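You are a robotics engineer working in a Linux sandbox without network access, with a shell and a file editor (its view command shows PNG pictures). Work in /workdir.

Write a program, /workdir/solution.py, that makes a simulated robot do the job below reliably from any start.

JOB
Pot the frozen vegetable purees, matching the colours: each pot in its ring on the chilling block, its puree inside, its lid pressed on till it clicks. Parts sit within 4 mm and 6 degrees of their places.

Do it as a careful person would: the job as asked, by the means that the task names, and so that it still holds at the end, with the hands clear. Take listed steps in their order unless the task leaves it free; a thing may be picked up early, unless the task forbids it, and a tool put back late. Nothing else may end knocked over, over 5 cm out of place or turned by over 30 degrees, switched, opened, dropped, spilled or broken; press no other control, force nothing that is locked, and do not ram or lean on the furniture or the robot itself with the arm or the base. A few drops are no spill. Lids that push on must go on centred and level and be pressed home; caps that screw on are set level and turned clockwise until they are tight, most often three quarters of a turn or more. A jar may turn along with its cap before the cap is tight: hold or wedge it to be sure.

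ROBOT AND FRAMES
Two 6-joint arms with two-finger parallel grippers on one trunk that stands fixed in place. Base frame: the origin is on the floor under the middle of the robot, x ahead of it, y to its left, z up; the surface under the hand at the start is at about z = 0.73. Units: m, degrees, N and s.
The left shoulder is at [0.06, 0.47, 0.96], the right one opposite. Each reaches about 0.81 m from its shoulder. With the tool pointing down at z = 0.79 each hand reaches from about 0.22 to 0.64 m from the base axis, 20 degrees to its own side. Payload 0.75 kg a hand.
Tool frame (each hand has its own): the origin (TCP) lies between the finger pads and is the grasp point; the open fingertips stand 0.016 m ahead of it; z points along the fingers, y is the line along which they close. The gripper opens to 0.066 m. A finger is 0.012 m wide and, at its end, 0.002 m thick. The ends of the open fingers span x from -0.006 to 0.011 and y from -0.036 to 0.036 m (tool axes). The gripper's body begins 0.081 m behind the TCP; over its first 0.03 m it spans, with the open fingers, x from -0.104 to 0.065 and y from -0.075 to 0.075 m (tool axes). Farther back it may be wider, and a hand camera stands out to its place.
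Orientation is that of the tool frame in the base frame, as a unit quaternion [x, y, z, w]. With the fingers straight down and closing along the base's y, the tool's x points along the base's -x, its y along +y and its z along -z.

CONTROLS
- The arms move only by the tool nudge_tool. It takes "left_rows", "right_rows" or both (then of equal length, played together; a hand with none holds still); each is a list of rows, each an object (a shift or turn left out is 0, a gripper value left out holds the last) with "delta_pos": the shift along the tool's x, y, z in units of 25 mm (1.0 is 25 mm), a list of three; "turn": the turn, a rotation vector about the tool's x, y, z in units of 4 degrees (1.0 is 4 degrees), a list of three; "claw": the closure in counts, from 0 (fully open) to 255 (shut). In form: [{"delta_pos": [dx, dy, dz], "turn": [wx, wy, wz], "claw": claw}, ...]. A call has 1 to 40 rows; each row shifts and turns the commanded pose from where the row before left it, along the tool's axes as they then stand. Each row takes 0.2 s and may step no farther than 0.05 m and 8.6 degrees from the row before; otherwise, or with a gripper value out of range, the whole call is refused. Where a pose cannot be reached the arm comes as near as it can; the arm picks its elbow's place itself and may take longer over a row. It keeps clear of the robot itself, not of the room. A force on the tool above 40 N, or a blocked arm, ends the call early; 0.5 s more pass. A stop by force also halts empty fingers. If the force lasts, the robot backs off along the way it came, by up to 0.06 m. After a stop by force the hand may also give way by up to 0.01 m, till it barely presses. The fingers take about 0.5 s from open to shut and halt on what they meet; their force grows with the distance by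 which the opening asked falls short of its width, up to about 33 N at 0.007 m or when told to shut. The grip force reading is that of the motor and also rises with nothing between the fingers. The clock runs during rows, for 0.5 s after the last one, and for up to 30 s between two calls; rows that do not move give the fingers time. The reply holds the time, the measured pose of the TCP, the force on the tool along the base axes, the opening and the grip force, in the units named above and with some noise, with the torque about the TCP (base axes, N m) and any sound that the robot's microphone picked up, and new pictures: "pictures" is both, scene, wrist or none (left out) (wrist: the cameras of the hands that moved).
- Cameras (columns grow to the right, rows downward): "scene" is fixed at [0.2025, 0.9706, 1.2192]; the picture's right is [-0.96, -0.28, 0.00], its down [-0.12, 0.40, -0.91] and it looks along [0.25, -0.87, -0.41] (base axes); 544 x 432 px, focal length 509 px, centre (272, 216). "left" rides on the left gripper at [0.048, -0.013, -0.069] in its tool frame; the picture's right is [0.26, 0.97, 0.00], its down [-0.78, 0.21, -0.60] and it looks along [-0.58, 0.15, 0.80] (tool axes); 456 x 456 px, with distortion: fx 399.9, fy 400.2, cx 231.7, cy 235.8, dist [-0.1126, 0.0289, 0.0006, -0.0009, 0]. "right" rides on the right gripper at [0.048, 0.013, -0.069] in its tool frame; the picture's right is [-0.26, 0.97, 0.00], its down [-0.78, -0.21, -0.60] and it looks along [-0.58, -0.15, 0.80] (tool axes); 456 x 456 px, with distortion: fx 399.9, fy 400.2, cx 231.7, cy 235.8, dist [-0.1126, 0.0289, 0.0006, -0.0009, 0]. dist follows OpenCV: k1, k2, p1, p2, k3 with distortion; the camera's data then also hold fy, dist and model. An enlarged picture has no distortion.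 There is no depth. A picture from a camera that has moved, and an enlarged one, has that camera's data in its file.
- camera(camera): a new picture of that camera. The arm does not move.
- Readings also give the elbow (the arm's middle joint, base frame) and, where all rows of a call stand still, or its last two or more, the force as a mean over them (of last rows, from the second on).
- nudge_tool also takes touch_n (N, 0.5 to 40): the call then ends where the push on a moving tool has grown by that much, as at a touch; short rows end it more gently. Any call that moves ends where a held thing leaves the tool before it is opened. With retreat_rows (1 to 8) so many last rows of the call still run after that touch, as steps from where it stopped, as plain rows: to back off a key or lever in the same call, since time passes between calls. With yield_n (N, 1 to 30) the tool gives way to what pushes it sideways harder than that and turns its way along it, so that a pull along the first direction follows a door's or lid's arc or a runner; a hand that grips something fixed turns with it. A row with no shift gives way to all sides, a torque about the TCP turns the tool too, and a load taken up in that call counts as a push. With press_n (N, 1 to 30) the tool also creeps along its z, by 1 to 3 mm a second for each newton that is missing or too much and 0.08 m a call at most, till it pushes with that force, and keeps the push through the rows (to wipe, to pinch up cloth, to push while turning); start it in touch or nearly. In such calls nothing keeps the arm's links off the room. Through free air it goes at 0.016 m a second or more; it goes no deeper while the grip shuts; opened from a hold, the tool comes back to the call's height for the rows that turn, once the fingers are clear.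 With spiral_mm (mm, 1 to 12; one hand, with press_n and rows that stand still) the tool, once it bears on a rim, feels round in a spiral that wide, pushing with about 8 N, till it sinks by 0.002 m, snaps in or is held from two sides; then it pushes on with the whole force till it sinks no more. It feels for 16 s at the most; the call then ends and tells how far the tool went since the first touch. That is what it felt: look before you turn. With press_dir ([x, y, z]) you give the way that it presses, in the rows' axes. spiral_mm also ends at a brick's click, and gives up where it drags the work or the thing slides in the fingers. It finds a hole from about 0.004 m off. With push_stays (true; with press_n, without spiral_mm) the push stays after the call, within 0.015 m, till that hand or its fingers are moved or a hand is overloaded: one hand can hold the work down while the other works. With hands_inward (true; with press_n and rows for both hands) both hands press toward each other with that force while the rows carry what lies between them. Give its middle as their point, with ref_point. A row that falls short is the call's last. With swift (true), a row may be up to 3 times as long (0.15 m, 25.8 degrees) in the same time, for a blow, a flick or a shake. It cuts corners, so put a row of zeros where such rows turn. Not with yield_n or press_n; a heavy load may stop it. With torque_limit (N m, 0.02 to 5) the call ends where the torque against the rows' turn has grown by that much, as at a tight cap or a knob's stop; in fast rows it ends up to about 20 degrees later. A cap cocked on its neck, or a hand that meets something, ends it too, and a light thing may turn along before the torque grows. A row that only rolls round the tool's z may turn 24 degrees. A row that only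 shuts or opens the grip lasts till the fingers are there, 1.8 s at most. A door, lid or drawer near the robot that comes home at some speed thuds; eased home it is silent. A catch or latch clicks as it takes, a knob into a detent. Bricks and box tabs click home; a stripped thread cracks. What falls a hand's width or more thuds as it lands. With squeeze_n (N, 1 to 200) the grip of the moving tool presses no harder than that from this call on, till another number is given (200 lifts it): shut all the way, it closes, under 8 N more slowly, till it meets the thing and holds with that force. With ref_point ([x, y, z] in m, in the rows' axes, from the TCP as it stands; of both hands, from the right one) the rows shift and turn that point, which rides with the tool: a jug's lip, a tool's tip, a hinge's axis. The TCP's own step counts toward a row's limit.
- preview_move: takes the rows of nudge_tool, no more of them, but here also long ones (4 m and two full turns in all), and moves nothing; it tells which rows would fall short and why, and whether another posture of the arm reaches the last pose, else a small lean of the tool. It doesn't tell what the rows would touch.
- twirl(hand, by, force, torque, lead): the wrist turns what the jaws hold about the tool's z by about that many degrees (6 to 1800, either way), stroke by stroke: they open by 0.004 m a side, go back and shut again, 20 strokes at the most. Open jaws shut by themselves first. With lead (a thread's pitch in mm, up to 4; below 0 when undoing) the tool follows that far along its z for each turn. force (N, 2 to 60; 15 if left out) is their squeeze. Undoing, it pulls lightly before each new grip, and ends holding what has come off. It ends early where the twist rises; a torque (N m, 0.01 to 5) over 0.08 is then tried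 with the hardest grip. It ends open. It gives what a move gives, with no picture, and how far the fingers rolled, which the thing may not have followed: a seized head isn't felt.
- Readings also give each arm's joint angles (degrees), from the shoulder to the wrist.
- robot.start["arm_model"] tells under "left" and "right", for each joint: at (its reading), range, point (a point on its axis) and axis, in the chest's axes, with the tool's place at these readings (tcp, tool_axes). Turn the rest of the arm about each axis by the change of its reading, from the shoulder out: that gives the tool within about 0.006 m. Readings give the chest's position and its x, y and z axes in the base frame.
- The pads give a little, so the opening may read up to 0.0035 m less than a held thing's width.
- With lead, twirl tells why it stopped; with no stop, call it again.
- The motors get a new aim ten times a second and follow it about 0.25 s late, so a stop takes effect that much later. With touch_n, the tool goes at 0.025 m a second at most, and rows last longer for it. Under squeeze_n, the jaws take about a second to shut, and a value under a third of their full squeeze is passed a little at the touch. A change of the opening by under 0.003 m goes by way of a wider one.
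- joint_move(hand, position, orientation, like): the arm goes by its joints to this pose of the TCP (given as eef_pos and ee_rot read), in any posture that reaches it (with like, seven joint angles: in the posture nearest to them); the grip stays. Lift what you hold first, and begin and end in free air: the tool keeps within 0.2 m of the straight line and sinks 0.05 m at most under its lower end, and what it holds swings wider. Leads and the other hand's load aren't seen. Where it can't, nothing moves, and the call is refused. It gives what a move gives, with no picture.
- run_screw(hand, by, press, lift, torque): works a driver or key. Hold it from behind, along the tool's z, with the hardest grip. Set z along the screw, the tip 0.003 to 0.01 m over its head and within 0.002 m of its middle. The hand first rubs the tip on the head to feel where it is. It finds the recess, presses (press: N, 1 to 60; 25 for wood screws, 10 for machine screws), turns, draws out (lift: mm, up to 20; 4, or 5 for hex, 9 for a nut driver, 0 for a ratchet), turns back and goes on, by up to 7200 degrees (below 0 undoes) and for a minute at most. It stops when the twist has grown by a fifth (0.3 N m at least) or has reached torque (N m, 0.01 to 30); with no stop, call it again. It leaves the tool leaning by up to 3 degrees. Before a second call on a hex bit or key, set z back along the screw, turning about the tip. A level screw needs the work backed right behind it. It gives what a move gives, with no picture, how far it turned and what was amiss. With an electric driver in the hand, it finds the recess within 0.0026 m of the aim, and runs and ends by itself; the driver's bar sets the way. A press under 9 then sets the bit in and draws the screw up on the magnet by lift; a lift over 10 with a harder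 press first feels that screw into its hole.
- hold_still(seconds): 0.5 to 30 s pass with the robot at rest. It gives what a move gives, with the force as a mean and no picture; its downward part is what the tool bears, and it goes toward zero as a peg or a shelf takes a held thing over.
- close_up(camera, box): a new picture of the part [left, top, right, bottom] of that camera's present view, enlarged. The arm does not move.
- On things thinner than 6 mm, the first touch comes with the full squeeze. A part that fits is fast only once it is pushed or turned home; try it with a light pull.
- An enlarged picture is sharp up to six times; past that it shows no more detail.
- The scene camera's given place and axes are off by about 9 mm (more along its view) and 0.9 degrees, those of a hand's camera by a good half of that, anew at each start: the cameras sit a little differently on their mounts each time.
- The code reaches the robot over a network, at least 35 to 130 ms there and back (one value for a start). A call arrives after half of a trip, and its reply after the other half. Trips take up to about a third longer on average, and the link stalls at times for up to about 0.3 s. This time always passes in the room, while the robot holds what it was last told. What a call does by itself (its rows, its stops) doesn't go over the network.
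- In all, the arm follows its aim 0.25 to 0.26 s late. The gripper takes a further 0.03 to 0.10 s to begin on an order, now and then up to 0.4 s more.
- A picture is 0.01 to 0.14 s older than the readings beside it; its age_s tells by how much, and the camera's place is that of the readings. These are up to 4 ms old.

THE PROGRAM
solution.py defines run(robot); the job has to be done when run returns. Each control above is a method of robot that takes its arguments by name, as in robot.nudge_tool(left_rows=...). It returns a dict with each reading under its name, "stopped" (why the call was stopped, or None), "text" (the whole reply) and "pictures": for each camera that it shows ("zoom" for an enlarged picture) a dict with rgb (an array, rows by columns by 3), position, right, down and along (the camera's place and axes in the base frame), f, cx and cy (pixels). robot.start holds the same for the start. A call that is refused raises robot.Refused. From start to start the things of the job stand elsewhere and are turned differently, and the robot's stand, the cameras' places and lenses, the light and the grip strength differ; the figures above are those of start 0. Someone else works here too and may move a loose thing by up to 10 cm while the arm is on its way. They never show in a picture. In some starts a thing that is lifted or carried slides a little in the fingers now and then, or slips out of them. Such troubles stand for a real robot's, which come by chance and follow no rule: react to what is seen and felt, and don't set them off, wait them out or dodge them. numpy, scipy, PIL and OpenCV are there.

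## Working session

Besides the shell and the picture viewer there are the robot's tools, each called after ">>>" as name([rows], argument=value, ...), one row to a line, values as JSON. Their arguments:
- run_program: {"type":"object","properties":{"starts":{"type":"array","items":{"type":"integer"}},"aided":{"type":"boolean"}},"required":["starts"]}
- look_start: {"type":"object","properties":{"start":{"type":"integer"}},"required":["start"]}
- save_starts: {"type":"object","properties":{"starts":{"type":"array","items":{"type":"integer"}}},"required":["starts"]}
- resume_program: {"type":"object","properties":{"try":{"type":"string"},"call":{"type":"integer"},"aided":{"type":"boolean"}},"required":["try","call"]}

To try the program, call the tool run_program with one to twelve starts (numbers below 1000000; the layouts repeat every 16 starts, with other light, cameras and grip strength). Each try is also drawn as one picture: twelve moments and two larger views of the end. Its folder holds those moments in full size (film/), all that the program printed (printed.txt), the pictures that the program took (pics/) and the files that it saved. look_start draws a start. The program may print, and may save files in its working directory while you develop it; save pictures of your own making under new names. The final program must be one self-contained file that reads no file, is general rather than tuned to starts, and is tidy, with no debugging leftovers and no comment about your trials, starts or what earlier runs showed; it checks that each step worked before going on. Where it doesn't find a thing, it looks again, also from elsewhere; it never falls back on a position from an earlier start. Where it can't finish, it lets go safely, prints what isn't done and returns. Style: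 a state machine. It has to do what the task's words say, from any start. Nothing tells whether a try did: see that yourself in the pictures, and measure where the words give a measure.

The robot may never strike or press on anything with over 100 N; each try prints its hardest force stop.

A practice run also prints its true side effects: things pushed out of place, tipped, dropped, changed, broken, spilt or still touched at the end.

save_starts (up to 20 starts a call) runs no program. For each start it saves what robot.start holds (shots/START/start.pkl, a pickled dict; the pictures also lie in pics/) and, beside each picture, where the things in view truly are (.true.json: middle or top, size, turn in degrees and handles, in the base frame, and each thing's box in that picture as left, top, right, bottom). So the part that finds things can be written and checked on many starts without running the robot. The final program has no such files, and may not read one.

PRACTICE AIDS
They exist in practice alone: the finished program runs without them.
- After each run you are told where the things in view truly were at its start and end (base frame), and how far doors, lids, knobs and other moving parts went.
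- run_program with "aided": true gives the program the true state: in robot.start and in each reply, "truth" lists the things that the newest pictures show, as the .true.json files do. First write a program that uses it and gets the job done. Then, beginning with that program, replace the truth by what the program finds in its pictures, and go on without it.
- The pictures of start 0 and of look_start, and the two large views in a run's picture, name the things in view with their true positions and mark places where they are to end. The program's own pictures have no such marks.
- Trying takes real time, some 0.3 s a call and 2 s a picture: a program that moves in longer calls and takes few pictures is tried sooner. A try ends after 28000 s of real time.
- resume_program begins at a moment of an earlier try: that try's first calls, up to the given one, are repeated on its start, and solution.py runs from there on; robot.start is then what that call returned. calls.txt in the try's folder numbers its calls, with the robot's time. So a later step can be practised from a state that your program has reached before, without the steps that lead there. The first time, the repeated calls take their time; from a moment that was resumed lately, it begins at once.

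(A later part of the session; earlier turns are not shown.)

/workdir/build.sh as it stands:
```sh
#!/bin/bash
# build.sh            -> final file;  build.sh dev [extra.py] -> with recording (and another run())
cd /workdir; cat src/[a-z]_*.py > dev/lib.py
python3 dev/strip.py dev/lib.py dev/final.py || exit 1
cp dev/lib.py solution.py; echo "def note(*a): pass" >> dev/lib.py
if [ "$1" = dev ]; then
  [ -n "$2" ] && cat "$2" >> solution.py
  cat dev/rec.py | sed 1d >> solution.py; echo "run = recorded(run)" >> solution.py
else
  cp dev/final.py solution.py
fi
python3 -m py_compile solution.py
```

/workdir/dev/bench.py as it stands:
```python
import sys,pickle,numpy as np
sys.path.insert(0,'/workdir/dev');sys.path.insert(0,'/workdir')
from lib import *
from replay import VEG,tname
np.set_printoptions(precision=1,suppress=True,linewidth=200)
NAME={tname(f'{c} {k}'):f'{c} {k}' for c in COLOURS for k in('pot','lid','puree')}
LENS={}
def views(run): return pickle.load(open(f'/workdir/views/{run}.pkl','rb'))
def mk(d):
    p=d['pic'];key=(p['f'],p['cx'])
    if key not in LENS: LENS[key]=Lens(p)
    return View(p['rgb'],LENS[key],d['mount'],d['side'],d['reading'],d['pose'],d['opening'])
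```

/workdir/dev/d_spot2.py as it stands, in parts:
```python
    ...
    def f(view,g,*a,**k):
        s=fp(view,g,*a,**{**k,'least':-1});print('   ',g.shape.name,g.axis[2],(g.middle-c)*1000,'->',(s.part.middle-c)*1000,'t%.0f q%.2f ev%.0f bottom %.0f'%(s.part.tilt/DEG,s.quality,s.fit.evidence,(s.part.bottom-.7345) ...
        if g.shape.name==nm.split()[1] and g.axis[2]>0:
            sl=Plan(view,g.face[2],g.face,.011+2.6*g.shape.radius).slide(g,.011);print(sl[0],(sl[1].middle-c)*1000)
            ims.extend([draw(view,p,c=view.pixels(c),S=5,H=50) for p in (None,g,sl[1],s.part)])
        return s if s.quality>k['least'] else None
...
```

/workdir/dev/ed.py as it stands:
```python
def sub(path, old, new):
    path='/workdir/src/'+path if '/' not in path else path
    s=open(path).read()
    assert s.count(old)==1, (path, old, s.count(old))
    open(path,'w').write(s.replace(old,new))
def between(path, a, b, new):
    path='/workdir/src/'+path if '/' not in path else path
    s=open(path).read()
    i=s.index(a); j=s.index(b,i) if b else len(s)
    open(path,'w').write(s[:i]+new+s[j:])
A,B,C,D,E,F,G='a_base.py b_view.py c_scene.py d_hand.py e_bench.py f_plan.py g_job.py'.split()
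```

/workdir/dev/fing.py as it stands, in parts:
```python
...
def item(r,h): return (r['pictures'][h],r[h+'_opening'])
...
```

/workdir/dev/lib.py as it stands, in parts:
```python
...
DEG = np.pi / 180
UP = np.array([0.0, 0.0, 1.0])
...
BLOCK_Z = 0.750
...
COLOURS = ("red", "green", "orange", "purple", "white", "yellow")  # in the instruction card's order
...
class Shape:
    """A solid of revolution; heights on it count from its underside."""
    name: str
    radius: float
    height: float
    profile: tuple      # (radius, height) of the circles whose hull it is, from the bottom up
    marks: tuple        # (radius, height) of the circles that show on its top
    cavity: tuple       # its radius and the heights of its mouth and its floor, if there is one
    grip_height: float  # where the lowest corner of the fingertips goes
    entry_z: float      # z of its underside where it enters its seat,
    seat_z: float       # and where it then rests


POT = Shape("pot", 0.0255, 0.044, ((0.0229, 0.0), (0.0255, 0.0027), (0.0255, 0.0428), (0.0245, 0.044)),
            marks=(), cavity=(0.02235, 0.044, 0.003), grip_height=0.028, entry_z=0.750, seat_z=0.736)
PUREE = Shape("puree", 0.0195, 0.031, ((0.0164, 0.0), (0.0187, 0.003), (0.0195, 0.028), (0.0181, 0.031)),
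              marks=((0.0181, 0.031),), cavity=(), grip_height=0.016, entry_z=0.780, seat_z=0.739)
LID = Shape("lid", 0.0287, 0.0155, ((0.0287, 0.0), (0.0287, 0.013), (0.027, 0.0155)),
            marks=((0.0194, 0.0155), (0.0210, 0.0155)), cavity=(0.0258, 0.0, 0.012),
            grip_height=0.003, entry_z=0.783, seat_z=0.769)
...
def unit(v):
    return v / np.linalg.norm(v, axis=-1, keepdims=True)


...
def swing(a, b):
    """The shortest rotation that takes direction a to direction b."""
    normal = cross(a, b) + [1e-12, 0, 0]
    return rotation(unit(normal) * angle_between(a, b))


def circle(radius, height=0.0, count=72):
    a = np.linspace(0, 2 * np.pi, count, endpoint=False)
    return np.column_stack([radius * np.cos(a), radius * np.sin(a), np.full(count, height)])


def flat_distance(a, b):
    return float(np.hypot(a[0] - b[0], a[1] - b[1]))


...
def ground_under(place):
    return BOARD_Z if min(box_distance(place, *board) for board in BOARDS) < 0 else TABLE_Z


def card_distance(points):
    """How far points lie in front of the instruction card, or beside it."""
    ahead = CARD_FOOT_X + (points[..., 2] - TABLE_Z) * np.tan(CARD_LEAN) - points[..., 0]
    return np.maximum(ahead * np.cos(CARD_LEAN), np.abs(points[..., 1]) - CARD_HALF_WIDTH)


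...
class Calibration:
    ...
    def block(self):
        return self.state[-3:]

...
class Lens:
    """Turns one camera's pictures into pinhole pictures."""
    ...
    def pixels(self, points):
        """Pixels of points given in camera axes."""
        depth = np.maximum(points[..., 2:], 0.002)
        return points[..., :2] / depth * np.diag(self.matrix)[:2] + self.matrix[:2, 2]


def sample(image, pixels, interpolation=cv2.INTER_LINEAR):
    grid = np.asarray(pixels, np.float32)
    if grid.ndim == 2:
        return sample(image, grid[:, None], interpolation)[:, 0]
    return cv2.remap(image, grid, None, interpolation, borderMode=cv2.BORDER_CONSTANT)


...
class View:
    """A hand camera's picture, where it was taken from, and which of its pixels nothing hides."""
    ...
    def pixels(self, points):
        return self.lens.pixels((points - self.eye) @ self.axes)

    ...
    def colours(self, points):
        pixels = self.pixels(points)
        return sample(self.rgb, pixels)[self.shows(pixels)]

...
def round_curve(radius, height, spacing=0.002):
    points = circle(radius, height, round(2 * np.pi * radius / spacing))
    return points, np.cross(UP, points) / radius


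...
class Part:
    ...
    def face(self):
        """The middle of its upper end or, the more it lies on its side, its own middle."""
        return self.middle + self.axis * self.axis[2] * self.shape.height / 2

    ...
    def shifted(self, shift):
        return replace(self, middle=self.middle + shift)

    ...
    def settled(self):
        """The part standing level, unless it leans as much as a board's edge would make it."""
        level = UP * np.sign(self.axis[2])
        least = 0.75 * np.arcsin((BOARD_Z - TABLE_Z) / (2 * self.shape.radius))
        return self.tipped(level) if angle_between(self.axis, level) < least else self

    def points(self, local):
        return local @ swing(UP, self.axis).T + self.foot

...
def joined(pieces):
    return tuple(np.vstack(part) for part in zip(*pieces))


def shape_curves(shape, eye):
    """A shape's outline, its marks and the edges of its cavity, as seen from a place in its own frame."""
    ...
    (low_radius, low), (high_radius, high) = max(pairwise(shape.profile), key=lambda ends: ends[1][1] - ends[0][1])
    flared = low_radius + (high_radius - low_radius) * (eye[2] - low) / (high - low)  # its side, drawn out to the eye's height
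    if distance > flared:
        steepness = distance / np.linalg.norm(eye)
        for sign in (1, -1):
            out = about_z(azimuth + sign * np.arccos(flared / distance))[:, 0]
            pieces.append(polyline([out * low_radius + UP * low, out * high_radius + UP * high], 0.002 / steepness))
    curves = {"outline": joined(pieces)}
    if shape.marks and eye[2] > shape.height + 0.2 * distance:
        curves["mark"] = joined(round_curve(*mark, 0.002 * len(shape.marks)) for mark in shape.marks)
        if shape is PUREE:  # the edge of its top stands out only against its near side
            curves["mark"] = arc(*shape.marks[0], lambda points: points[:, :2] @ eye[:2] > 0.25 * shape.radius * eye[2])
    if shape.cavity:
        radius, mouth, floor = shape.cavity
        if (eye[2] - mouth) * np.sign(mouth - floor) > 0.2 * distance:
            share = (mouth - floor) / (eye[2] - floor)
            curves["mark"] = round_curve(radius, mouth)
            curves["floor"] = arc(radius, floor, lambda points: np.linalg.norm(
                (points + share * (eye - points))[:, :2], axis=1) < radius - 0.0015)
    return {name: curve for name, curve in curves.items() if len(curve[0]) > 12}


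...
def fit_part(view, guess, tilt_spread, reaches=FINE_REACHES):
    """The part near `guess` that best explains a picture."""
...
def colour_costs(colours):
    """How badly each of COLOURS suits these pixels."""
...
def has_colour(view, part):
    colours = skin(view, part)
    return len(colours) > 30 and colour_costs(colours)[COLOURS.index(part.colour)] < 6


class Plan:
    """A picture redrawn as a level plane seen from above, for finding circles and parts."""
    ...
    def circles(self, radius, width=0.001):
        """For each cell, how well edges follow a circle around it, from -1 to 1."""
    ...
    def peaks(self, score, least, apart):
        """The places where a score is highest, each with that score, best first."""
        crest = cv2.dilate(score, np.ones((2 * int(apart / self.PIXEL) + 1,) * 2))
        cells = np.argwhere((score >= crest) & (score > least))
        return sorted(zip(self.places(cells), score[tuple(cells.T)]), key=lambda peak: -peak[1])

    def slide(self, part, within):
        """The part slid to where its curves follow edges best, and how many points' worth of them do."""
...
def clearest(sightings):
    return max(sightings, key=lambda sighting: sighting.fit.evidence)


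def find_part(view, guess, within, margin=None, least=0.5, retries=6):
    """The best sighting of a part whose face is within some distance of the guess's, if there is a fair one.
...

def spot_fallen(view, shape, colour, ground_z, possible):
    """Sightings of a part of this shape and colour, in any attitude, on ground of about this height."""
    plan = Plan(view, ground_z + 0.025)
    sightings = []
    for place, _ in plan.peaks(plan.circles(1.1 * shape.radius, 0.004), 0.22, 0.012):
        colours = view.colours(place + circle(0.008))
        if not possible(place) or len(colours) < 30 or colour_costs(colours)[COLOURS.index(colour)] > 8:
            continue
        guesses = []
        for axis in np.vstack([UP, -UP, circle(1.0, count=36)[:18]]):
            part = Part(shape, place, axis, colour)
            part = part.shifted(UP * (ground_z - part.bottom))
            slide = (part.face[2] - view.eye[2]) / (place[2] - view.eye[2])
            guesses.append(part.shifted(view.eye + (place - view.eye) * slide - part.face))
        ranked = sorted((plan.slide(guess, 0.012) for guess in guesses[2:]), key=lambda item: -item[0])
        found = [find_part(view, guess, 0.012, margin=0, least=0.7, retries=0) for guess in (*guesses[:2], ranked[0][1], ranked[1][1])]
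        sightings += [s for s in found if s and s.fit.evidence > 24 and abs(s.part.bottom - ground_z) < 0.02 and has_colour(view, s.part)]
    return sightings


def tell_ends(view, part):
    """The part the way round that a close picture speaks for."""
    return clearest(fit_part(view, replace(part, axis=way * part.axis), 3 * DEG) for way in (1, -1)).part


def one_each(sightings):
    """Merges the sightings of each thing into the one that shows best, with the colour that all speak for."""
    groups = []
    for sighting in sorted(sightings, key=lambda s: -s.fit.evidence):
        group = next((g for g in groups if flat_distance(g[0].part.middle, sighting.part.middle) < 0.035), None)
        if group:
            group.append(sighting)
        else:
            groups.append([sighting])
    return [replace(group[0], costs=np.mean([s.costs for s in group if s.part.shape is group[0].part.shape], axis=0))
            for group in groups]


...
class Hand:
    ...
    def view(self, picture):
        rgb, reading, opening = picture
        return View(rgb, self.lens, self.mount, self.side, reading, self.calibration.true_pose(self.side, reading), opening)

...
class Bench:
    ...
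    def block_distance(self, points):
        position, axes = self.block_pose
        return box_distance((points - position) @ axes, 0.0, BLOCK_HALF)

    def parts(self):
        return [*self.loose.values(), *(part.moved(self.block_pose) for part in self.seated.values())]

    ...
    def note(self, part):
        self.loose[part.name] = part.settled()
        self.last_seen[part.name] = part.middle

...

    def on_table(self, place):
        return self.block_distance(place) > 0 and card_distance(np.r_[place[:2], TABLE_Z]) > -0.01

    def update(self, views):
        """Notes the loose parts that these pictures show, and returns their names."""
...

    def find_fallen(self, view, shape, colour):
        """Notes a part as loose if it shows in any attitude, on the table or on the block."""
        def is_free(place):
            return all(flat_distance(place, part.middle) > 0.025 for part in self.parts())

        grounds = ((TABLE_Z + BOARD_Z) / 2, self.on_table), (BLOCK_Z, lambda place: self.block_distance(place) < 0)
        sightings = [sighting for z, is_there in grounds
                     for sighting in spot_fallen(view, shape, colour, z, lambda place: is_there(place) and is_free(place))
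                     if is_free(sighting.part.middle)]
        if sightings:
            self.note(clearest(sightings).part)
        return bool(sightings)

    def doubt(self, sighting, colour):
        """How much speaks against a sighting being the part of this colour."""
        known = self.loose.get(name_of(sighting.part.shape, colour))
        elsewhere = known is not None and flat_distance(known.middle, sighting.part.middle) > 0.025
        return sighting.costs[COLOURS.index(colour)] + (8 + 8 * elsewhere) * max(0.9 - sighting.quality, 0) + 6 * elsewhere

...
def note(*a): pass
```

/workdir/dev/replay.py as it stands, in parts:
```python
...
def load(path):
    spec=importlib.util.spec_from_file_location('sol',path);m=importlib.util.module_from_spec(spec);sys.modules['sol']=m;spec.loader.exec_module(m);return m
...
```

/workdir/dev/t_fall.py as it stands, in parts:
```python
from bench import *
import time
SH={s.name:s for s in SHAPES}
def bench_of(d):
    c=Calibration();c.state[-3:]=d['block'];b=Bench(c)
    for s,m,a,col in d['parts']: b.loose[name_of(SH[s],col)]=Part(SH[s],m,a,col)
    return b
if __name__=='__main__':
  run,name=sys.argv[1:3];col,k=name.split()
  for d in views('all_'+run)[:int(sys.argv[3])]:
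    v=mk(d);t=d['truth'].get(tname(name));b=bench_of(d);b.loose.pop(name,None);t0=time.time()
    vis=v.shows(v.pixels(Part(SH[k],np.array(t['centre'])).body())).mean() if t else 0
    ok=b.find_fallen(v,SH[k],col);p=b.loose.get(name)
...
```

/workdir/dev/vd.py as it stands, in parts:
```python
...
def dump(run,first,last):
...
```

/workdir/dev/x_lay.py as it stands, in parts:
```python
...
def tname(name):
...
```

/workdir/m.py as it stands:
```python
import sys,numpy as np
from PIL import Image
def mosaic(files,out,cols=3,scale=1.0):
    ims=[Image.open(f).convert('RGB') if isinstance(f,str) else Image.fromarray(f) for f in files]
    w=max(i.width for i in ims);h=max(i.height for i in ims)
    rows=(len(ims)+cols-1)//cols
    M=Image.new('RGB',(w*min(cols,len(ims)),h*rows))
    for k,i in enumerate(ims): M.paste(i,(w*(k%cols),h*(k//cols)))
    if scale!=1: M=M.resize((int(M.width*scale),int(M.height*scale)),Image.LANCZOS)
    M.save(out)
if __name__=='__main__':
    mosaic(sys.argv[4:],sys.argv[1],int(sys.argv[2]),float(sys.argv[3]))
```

View /workdir/v/a.png

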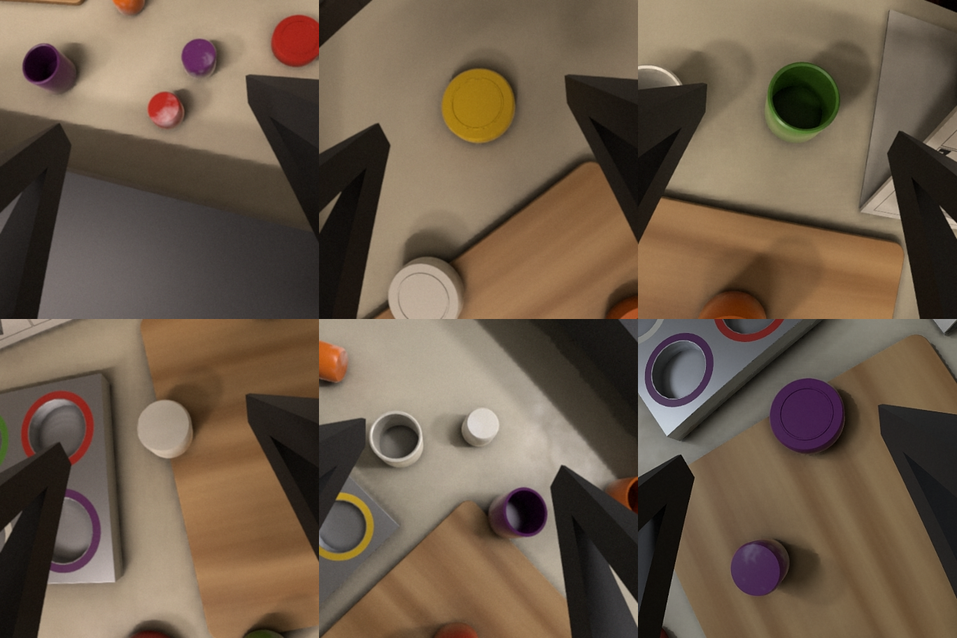

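```bash
cd /workdir/dev; cat > lay.py <<'E'
from t_fall import *
import glob
def lays(pattern='*'):
    for f in sorted(glob.glob(f'/workdir/runs/{pattern}/lay.pkl')):
        with open(f,'rb') as h:
            while True:
                try: d=pickle.load(h)
                except EOFError: break
                t=d['truth'].get(tname(d['name']))
                if not t: continue
                ax=np.array(d['axis']);tilt=t['tilt']
                ax=unit(ax*[1,1,0]) if 45<tilt<135 else UP*(1 if tilt<90 else -1)
                col,k=d['name'].split();d.update(run=f.split('/')[-2],true=Part(SH[k],np.array(t['centre']),ax,col),tilt=tilt,kind='up' if tilt<45 else 'lie' if tilt<135 else 'inv')
                yield d
def zoom_of(d):
    p=d['zoom'];return View(p['rgb'],Lens(p),d['mount'],d['side'],d['reading'],d['pose'],d['opening'])
def verdict(d,p,signed=True):
    if p is None: return 'none'
    if flat_distance(p.middle,d['true'].middle)>.015: return 'far'
    c=p.axis@d['true'].axis
    return 'ok' if (c if signed else abs(c))>.9 else 'flip' if c<-.9 else 'axis'
E
cat > t_lay.py <<'E'
from lay import *
from collections import Counter
half=int(sys.argv[1]);C=Counter();bad=[]
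for d in list(lays())[half::2]:
    v=mk(d);b=bench_of(d);t=d['true'];key=(t.shape.name+('W' if t.colour=='white' else ''),d['kind'])
    b.find_fallen(v,t.shape,t.colour);p=b.loose.get(t.name);r=verdict(d,p,False)
    C[key+(d['eye_z']>.91 and 'far' or 'near',r)]+=1
    if r!='ok': bad.append((d['run'],d['call'],r))
    if 'zoom' in d and r=='ok':
        r=verdict(d,tell_ends(zoom_of(d),p));C[key+('ends',r)]+=1
        if r!='ok': bad.append((d['run'],d['call'],r))
pickle.dump((C,bad),open(f'/tmp/lay{half}.pkl','wb'))
E
cat > s_lay.py <<'E'
import pickle
from collections import Counter,defaultdict
C=Counter();bad=[]
for h in (0,1):
    c,b=pickle.load(open(f'/tmp/lay{h}.pkl','rb'));C+=c;bad+=b
R=defaultdict(lambda:defaultdict(dict))
for (s,k,w,r),n in sorted(C.items()): R[s,k][w][r]=n
for k,v in R.items(): print(*k,{a:b for a,b in v.items()})
print(' '.join(f'{r[9:]}:{c}:{v}' for r,c,v in sorted(bad)))
E
../build.sh dev; export OMP_NUM_THREADS=1; time (python3 t_lay.py 0 & python3 t_lay.py 1; wait); python3 s_lay.py
```

```text
lid up {'ends': {'ok': 27}, 'far': {'ok': 18}, 'near': {'none': 6, 'ok': 27}}
pot inv {'ends': {'ok': 8}, 'far': {'ok': 4}, 'near': {'ok': 8}}
pot lie {'ends': {'flip': 4, 'ok': 12}, 'far': {'ok': 8}, 'near': {'ok': 16}}
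pot up {'ends': {'ok': 14}, 'far': {'ok': 9}, 'near': {'ok': 14}}
potW inv {'ends': {'ok': 2}, 'far': {'ok': 1}, 'near': {'ok': 2}}
potW lie {'ends': {'ok': 4}, 'far': {'ok': 2}, 'near': {'ok': 4}}
potW up {'ends': {'ok': 3}, 'far': {'ok': 2}, 'near': {'ok': 3}}
puree inv {'ends': {'flip': 3, 'ok': 4}, 'far': {'ok': 4}, 'near': {'none': 1, 'ok': 7}}
puree lie {'ends': {'flip': 3, 'ok': 33}, 'far': {'axis': 1, 'ok': 19}, 'near': {'none': 4, 'ok': 36}}
puree up {'ends': {'flip': 1, 'ok': 11}, 'far': {'ok': 9}, 'near': {'ok': 12}}
pureeW inv {'ends': {'flip': 2, 'ok': 6}, 'far': {'ok': 4}, 'near': {'ok': 8}}
pureeW lie {'ends': {'ok': 15}, 'far': {'ok': 11}, 'near': {'axis': 1, 'none': 6, 'ok': 15}}
pureeW up {'ends': {'flip': 2, 'ok': 9}, 'far': {'ok': 8}, 'near': {'ok': 11}}
0:102:none 0:185:flip 0:190:none 0:214:none 0:223:none 0:250:none 0:288:flip 0:345:flip 0:399:none 1:97:none 1:123:none 1:147:flip 1:172:none 1:190:none 1:211:none 1:322:flip 1:325:flip 1:379:none 1:382:axis 1:407:flip 1:436:none 10:129:flip 10:348:none 2:119:none 2:359:flip 3:73:axis 3:75:flip 3:101:flip 3:113:flip 3:116:flip 3:292:flip 3:378:flip 3:405:none 3:430:none
real	2m8.385s
user	3m57.910s
sys	0m3.182s
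```

```bash
cd /workdir/dev; cat > z_lay.py <<'E'
from lay import *
from m import mosaic
import cv2
want=[a.split(':') for a in sys.argv[2:]];D={(d['run'][9:],str(d['call'])):d for d in lays(sys.argv[1]+'*')};ims=[]
for w in want:
    d=D[w[0],w[1]];im=np.ascontiguousarray((d['zoom'] if w[2:]==['z'] else d['pic'])['rgb']);im=cv2.resize(im,(260,260),interpolation=cv2.INTER_AREA);cv2.putText(im,':'.join(w[:2])+' '+d['kind'],(4,16),0,.5,(255,255,0),1);ims.append(im)
mosaic(ims,'/workdir/v/a.png',5,1)
E
python3 z_lay.py 029 0:102 0:190 0:399 1:97 1:123 1:379 1:382 10:348 2:119 3:405 0:288:z 1:322:z 1:147:z 10:129:z 3:75:z 3:113:z 3:292:z 1:407:z 2:359:z 0:185:z
```

```text
(no output)
```

View /workdir/v/a.png

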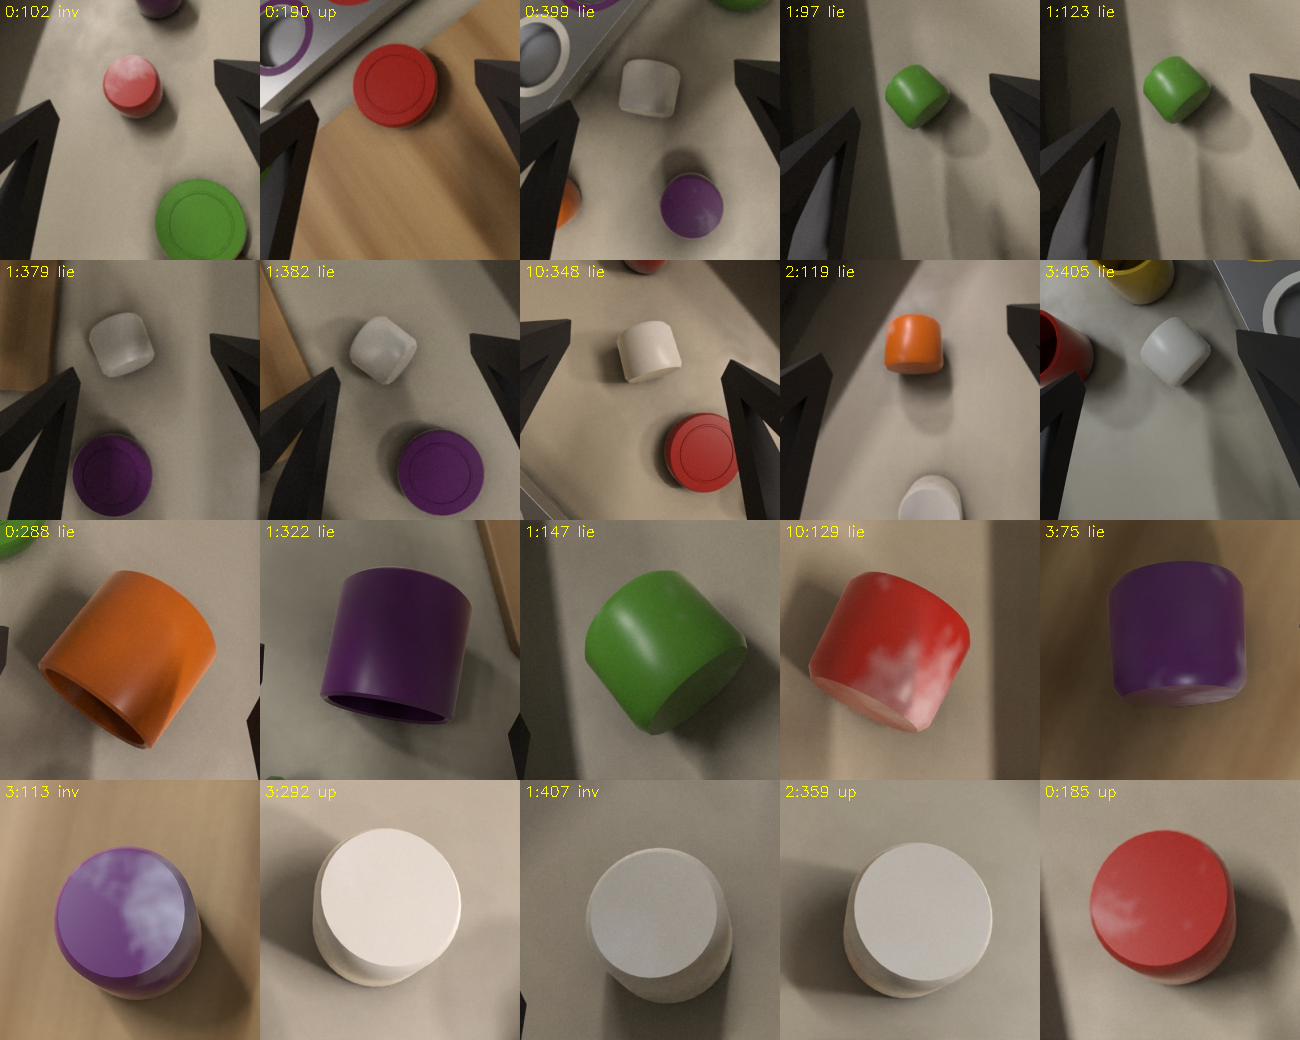

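```bash
cd /workdir/dev; cat > d_lay.py <<'E'
from lay import *
from m import mosaic
import cv2
D={(d['run'][9:],d['call']):d for d in lays()}
for w in '0:102 0:190 0:399 1:97 1:123 1:379 1:382 10:348 2:119 3:405'.split():
    d=D[w.split(':')[0],int(w.split(':')[1])];v=mk(d);t=d['true']
    plan=Plan(v,.7595);P=[(p,s) for p,s in plan.peaks(plan.circles(1.1*t.shape.radius,.004),.0,.012) if flat_distance(p,t.middle)<.03]
    s=find_part(v,t,.012,margin=0,least=0,retries=0)
    print(w,[('%.0f'%(flat_distance(p,t.middle)*1000),'%.2f'%s,'%.0f'%colour_costs(v.colours(p+circle(.008)))[COLOURS.index(t.colour)]) for p,s in P],'q%.2f ev%.0f'%(s.quality,s.fit.evidence),has_colour(v,s.part),(s.part.middle-t.middle)*1000)
def draw(im,v,p,col):
    fr=swing(UP,p.axis)
    for n,(pts,_) in shape_curves(p.shape,(v.eye-p.foot)@fr).items():
        for u in v.pixels(p.points(pts))-20: cv2.circle(im,tuple(u.round().astype(int).tolist()),2,col,-1)
ims=[]
for w in '0:288 1:322 1:147 10:129 3:75 3:113 3:292 1:407 2:359 0:185'.split():
    d=D[w.split(':')[0],int(w.split(':')[1])];v=mk(d);z=zoom_of(d);t=d['true'];out=[];im=np.ascontiguousarray(d['zoom']['rgb'])
    for way,col in ((1,(0,255,255)),(-1,(255,0,255))):
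        p=find_part(v,replace(t,axis=way*t.axis),.012,margin=0 if t.lies else None,least=0).part;s=fit_part(z,p,3*DEG);draw(im,z,s.part,col)
        out.append('q%.2f ev%.0f dz%.1f'%(s.quality,s.fit.evidence,(s.part.middle-t.middle)[2]*1000))
    print(w,d['kind'],out,z.grain);ims.append(im)
mosaic(ims,'/workdir/v/a.png',5,.6)
E
python3 d_lay.py
```

```text
0:102 [('20', '0.44', '0')] q0.96 ev39 True [ 1.7  0.6 -0.6]
0:190 [('5', '0.62', '0')] q0.67 ev49 True [1.6 0.8 1.7]
0:399 [('4', '0.42', '0')] q1.00 ev47 True [-0.8  2.8 -0.1]
1:97 [('5', '0.49', '0')] q0.95 ev59 True [ 3.5  0.  -1.2]
1:123 [('6', '0.49', '0')] q0.95 ev58 True [ 3.8 -0.1 -1.5]
1:379 [('3', '0.49', '0')] q1.00 ev47 True [ 5.1  0.7 -0.4]
1:382 [('7', '0.48', '0')] q1.00 ev48 True [ 5.6  0.8 -0.5]
10:348 [('22', '0.34', '2')] q0.95 ev41 True [6.5 2.3 1. ]
2:119 [('5', '0.53', '0')] q0.94 ev58 True [ 1.6  0.4 -2.2]
3:405 [('7', '0.39', '0')] q1.00 ev47 True [ 2.4 -4.6  1.4]
0:288 lie ['q0.99 ev65 dz1.5', 'q0.97 ev66 dz1.1'] 1.2395989894866943
1:322 lie ['q0.94 ev61 dz-0.1', 'q0.95 ev64 dz-0.7'] 0.6795680522918701
1:147 lie ['q0.98 ev54 dz-0.9', 'q0.67 ev22 dz-1.1'] 1.2664904594421387
10:129 lie ['q1.00 ev49 dz1.0', 'q0.70 ev25 dz0.4'] 1.078148365020752
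3:75 lie ['q1.00 ev48 dz0.7', 'q0.74 ev25 dz0.3'] 0.5613698959350586
3:113 inv ['q1.00 ev44 dz1.8', 'q0.98 ev48 dz-2.7'] 0.6198608875274658
3:292 up ['q0.94 ev39 dz1.6', 'q0.94 ev38 dz3.2'] 0.7699922323226929
1:407 inv ['q0.98 ev37 dz0.7', 'q0.82 ev37 dz-4.1'] 1.1861333847045898
2:359 up ['q0.49 ev35 dz-1.6', 'q0.93 ev37 dz3.0'] 0.883044958114624
0:185 up ['q0.52 ev35 dz-3.0', 'q0.91 ev35 dz2.0'] 1.1521012783050537
```

View /workdir/v/a.png

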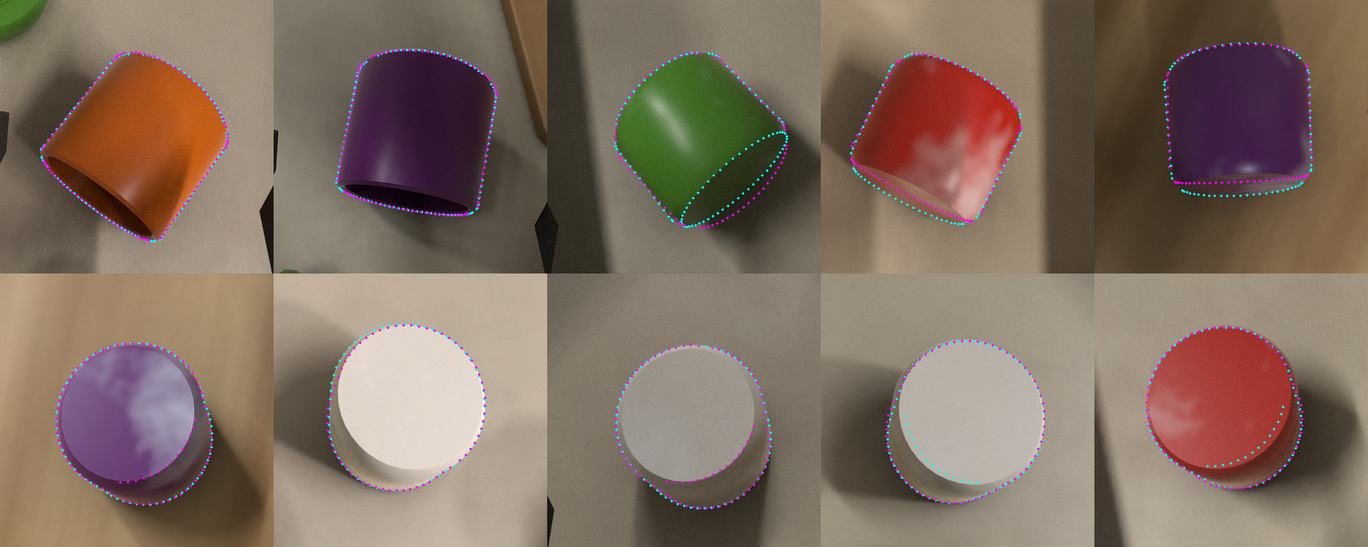

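```bash
cd /workdir/dev; python3 - <<'E'
from ed import *
sub(A,"# (radius, height) of the circles that show on its top","# (radius, height) of the circles that show on its ends")
sub(A,'''RIM_Z = ''','''ENLARGED = {POT: replace(POT, marks=((0.0229, 0.0),)), LID: LID,  # with the edges that tell one end from the other
            PUREE: replace(PUREE, marks=((0.0164, 0.0), (0.0181, 0.031)))}
RIM_Z = ''')
between(C,'''    if shape.marks and eye[2]''','''        if shape is PUREE:''','''    above, below = eye[2] > shape.height + 0.08 * distance, eye[2] < -0.08 * distance
    marks = [(radius, height) for radius, height in shape.marks if (above if height else below)]
    if marks:
        curves["mark"] = joined(round_curve(*mark, 0.002 * len(marks)) for mark in marks)
''')
sub(C,"if (eye[2] - mouth) * np.sign(mouth - floor) > 0.2 * distance:","if above if mouth else below:")
between(C,"def spot_fallen(","def one_each(",'''def find_fallen(view, like, ground_z):
    """The best sighting, in any attitude, of a part like this one that shows about where its face would."""
    def guess(axis):
        part = replace(like, axis=axis)
        part = part.shifted(UP * (ground_z - part.bottom))
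        ray = like.face - view.eye
        return part.shifted(view.eye + ray * (part.face[2] - view.eye[2]) / ray[2] - part.face)

    plan = Plan(view, like.face[2], like.face, 0.015 + 2.6 * like.shape.radius)
    lying = [max((plan.slide(guess(axis), 0.015) for axis in quarter), key=lambda item: item[0])[1]
             for quarter in np.split(circle(1.0, count=36), 4)]
    found = [find_part(view, part, 0.012, margin=0, least=0.6, retries=0) for part in (guess(UP), guess(-UP), *lying)]
    found = [s for s in found if s and s.fit.evidence > 24 and abs(s.part.bottom - ground_z) < 0.02 and has_colour(view, s.part)]
    return clearest(found) if found else None


def blobs(view, shape, colour, height):
    """Places at this height where something shows that has about a part's size and colour."""
    plan = Plan(view, height)
    for place, _ in plan.peaks(plan.circles(1.1 * shape.radius, 0.004), 0.22, 0.012):
        colours = view.colours(place + circle(0.008))
        if len(colours) > 30 and colour_costs(colours)[COLOURS.index(colour)] < 8:
            yield place


def way_round(view, part):
    """How much more evidence an enlarged picture has for the part as it is than for it with its ends swapped."""
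    def evidence(axis):
        guess = Part(ENLARGED[part.shape], part.middle, axis)
        nearer = 0.005 * unit(view.eye - part.middle)
        slid = [find_part(view, guess.shifted(k * nearer), 0.004, least=-1, retries=3).part for k in (-1, 0, 1)]
        return clearest(fit_part(view, each, 2 * DEG) for each in slid).fit.evidence

    return evidence(part.axis) - evidence(-part.axis)


''')
between(E,"    def find_fallen(","    def doubt(",'''    def find_stray(self, view, shape, colour):
        """Notes a part as loose if it shows in any attitude, on the table or on the block."""
        def is_free(place):
            return all(flat_distance(place, part.middle) > 0.025 for part in self.parts())

        found = [find_fallen(view, Part(shape, place - UP * shape.height / 2, colour=colour), self.ground_at(place))
                 for place in blobs(view, shape, colour, BLOCK_Z + 0.01) if is_free(place)]
        found = [s for s in found if s and s.quality > 0.7 and is_free(s.part.middle) and card_distance(s.part.middle) > 0]
        if found:
            self.note(clearest(found).part)
        return bool(found)

''')
sub(E,'''    def on_table(self''','''    def ground_at(self, place):
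        return BLOCK_Z if self.block_distance(place) < 0 else ground_under(place)

    def on_table(self''')
E
cat > t_lay.py <<'E'
from lay import *
from collections import Counter
half=int(sys.argv[1]);C=Counter();bad=[];L=[];rng=np.random.default_rng(half)
for d in list(lays(sys.argv[2]))[half::2]:
    v=mk(d);b=bench_of(d);t=d['true'];key=(t.shape.name+('W' if t.colour=='white' else ''),d['kind'])
    if t.shape is LID and d['kind']=='up' and d['call']%3: continue
    if d['eye_z']>.91:
        if sys.argv[3:]: continue
        b.find_stray(v,t.shape,t.colour);p=b.loose.get(t.name)
    else:
        s=find_fallen(v,t.shifted(rng.normal(0,.004,3)),b.ground_at(t.middle));p=s and s.part.settled()
    r=verdict(d,p,False)
    C[key+(d['eye_z']>.91 and 'far' or 'near',r)]+=1
    if r!='ok': bad.append((d['run'],d['call'],r))
    if 'zoom' in d and r=='ok':
        lead=way_round(zoom_of(d),p)*np.sign(p.axis@t.axis);L.append((key,round(lead)))
        if lead<0: bad.append((d['run'],d['call'],round(lead)))
pickle.dump((C,bad,L),open(f'/tmp/lay{half}.pkl','wb'))
E
cat > s_lay.py <<'E'
import pickle
from collections import Counter,defaultdict
C=Counter();bad=[];L=[]
for h in (0,1):
    c,b,l=pickle.load(open(f'/tmp/lay{h}.pkl','rb'));C+=c;bad+=b;L+=l
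R=defaultdict(lambda:defaultdict(dict))
for (s,k,w,r),n in sorted(C.items()): R[s,k][w][r]=n
for k,v in R.items(): print(*k,{a:b for a,b in v.items()},*sorted(x for kk,x in L if kk==k))
print(' '.join(f'{r[9:]}:{c}:{v}' for r,c,v in sorted(bad,key=str)))
E
../build.sh dev; export OMP_NUM_THREADS=1; time (python3 t_lay.py 0 '029*' & python3 t_lay.py 1 '029*'; wait); python3 s_lay.py
```

```text
lid up {'near': {'ok': 5}} 22 25 26 30 36
pot inv {'far': {'ok': 4}, 'near': {'ok': 8}} 4 7 15 16 18 18 18 19
pot lie {'far': {'ok': 8}, 'near': {'ok': 16}} -19 -18 -16 -16 -11 -11 1 1 6 8 9 11 13 27 27 46
pot up {'far': {'none': 1, 'ok': 8}, 'near': {'ok': 14}} -7 15 16 17 17 18 20 20 23 26 28 31 33 33
potW inv {'far': {'ok': 1}, 'near': {'ok': 2}} 27 31
potW lie {'far': {'ok': 2}, 'near': {'ok': 4}} 5 5 6 29
potW up {'far': {'ok': 2}, 'near': {'ok': 3}} 10 12 13
puree inv {'far': {'ok': 4}, 'near': {'ok': 8}} -1 13 14 14 17 20 25 36
puree lie {'far': {'ok': 20}, 'near': {'ok': 40}} 16 17 30 30 32 33 34 35 36 36 37 37 37 37 37 38 38 38 38 39 39 39 40 40 40 41 41 41 42 42 42 42 43 43 43 43 44 44 45 46
puree up {'far': {'ok': 9}, 'near': {'ok': 12}} 31 32 33 33 33 34 36 37 37 38 40 46
pureeW inv {'far': {'ok': 4}, 'near': {'ok': 8}} 11 11 12 12 15 16 17 32
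pureeW lie {'far': {'ok': 11}, 'near': {'ok': 22}} 16 17 31 32 33 35 35 36 36 38 38 38 39 41 41 42 43 43 44 46 47 49
pureeW up {'far': {'ok': 8}, 'near': {'ok': 11}} 29 30 32 32 32 33 33 33 34 37 38
0:285:-18 0:288:-16 0:345:-11 1:322:-16 1:325:-19 10:195:-7 10:202:none 3:101:-1 3:255:-11
real	2m25.315s
user	4m16.847s
sys	0m1.528s
```

```bash
cd /workdir/dev; cat > d_lay2.py <<'E'
from lay import *
from m import mosaic
import cv2
D={(d['run'][9:],d['call']):d for d in lays(sys.argv[1]+'*')}
def draw(im,v,p,col):
    fr=swing(UP,p.axis)
    for n,(pts,_) in shape_curves(p.shape,(v.eye-p.foot)@fr).items():
        for u in v.pixels(p.points(pts))-20: cv2.circle(im,tuple(u.round().astype(int).tolist()),2,col,-1)
ims=[]
for w in sys.argv[2:]:
    d=D[w.split(':')[0],int(w.split(':')[1])];v=mk(d);z=zoom_of(d);t=d['true'];out=[]
    p=find_fallen(v,t,bench_of(d).ground_at(t.middle)).part.settled();p=replace(p,axis=p.axis*np.sign(p.axis@t.axis))
    for way,col in ((1,(0,255,255)),(-1,(255,0,255))):
        guess=Part(ENLARGED[p.shape],p.middle,way*p.axis);nearer=.005*unit(z.eye-p.middle);im=np.ascontiguousarray(d['zoom']['rgb']).copy()
        s=clearest(fit_part(z,find_part(z,guess.shifted(k*nearer),.004,least=-1,retries=3).part,2*DEG) for k in(-1,0,1));draw(im,z,s.part,col);ims.append(im)
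        out.append('%s ev%.0f dz%.1f'%({k:round(float(x),2) for k,x in s.fit.support.items()},s.fit.evidence,(s.part.middle-t.middle)[2]*1000))
    print(w,d['kind'],out)
mosaic(ims,'/workdir/v/a.png',4,.75)
E
python3 d_lay2.py 029 0:288 1:322 10:195 3:101
```

```text
0:288 lie ["{'outline': 0.96, 'mark': 0.67} ev79 dz2.1", "{'outline': 0.95, 'mark': 0.85} ev96 dz0.8"]
1:322 lie ["{'outline': 0.9, 'mark': 0.77} ev80 dz0.5", "{'outline': 0.93, 'mark': 0.88} ev97 dz-1.2"]
10:195 up ["{'outline': 0.76, 'mark': 0.83, 'floor': 0.79} ev66 dz1.8", "{'outline': 0.62, 'mark': 1.0} ev73 dz-0.8"]
3:101 inv ["{'outline': 0.47, 'mark': 0.58} ev16 dz-10.3", "{'outline': 0.43, 'mark': 0.72} ev16 dz-20.5"]
```

View /workdir/v/a.png

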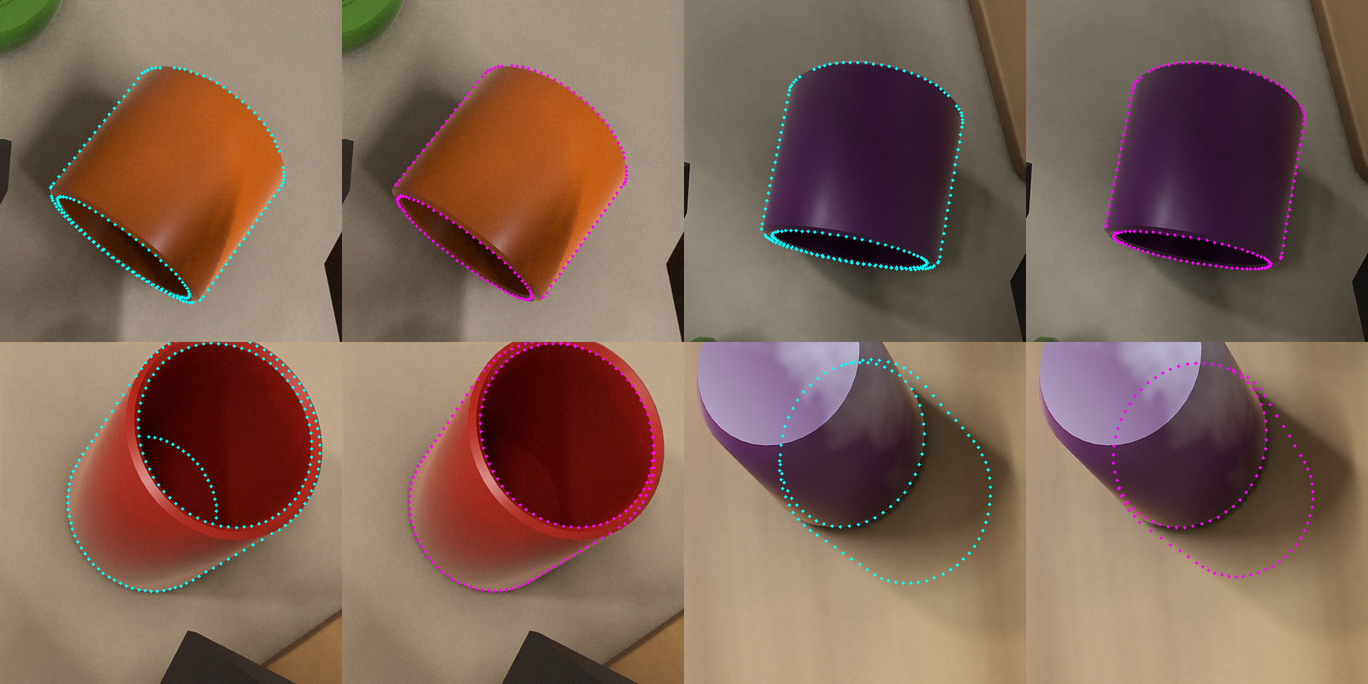

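```bash
cd /workdir/dev; python3 - <<'E'
from ed import *
sub(A,"replace(POT, marks=((0.0229, 0.0),))","replace(POT, marks=((0.0229, 0.0), (0.0245, 0.044)))")
sub(C,'curves["mark"] = round_curve(radius, mouth)','curves["mouth"] = round_curve(radius, mouth)')
E
grep -n '"mark"' ../src/*; ../build.sh dev; cat > t_pot.py <<'E'
from lay import *
import lib
out={}
for d in lays(sys.argv[1]):
    t=d['true']
    if t.shape is not POT or 'zoom' not in d: continue
    v=mk(d);z=zoom_of(d);p=find_fallen(v,t,bench_of(d).ground_at(t.middle)).part.settled();p=replace(p,axis=p.axis*np.sign(p.axis@t.axis))
    e=(z.eye-p.middle)@p.axis;end='mouth' if e>.022+.011 else 'under' if e<-.033 else 'side'
    out.setdefault((d['kind'],end),[]).append(round(way_round(z,p)))
for k,v in out.items(): print(k,sorted(v))
E
python3 t_pot.py '029*'
```

```text
../src/c_scene.py:122:        curves["mark"] = joined(round_curve(*mark, 0.002 * len(marks)) for mark in marks)
../src/c_scene.py:124:            curves["mark"] = arc(*shape.marks[0], lambda points: points[:, :2] @ eye[:2] > 0.25 * shape.radius * eye[2])
('up', 'mouth') [-11, 2, 3, 4, 4, 5, 9, 10, 11, 12, 13, 14, 15, 17, 19, 20, 24]
('lie', 'mouth') [-5, -4, -2, 0, 4, 6, 18]
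('inv', 'under') [-11, -8, -8, -6, -4, 0, 4, 10, 11, 25]
('lie', 'side') [1, 3, 5, 5, 5, 11, 12, 34]
('lie', 'under') [-12, 7, 8, 9, 14]
```

```bash
cd /workdir/dev; sed -i 's/^out={}/out={};lib.ENLARGED[POT]=POT/' t_pot.py; python3 t_pot.py '029*'; cat > t_pot2.py <<'E'
from lay import *
from m import mosaic
out={};ims=[]
for d in lays(sys.argv[1]):
    t=d['true']
    if t.shape is not POT or 'zoom' not in d: continue
    v=mk(d);z=zoom_of(d);p=find_fallen(v,t,bench_of(d).ground_at(t.middle)).part.settled();p=replace(p,axis=p.axis*np.sign(p.axis@t.axis))
    e=(z.eye-p.middle)@p.axis;end='mouth' if e>.022+.011 else 'under' if e<-.033 else 'side'
    if end=='side': continue
    p=fit_part(z,replace(p,axis=p.axis*np.sign(e)),2*DEG).part
    f=lambda r:np.log(sample(z.rgb,z.pixels(p.points(circle(r,.044)))).sum(1)+10)
    out.setdefault((d['kind'],end),[]).append(round(float(np.median(f(.0232)-f(.019))),2))
    if end=='under': ims.append(d['zoom']['rgb'])
for k,v in out.items(): print(k,sorted(v))
mosaic(ims[:12],'/workdir/v/a.png',6,.45)
E
python3 t_pot2.py '029*'
```

```text
('up', 'mouth') [11, 33, 33, 34, 35, 36, 36, 37, 39, 40, 41, 42, 44, 46, 46, 48, 52]
('lie', 'mouth') [11, 13, 14, 15, 17, 27, 32]
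('inv', 'under') [15, 16, 16, 19, 22, 22, 25, 26, 28, 29]
('lie', 'side') [1, 3, 5, 5, 5, 7, 11, 12]
('lie', 'under') [-7, -1, 2, 9, 10]
('up', 'mouth') [0.71, 0.75, 0.76, 0.77, 0.77, 0.84, 0.87, 0.89, 0.96, 0.97, 0.97, 1.04, 1.04, 1.05, 1.05, 1.05, 1.06]
('lie', 'mouth') [0.32, 0.48, 0.5, 0.54, 0.67, 0.77, 0.83]
('inv', 'under') [-0.1, -0.08, -0.06, -0.05, -0.04, -0.02, -0.02, -0.01, -0.01, 0.04]
('lie', 'under') [-0.04, -0.04, -0.02, -0.0, -0.0]
```

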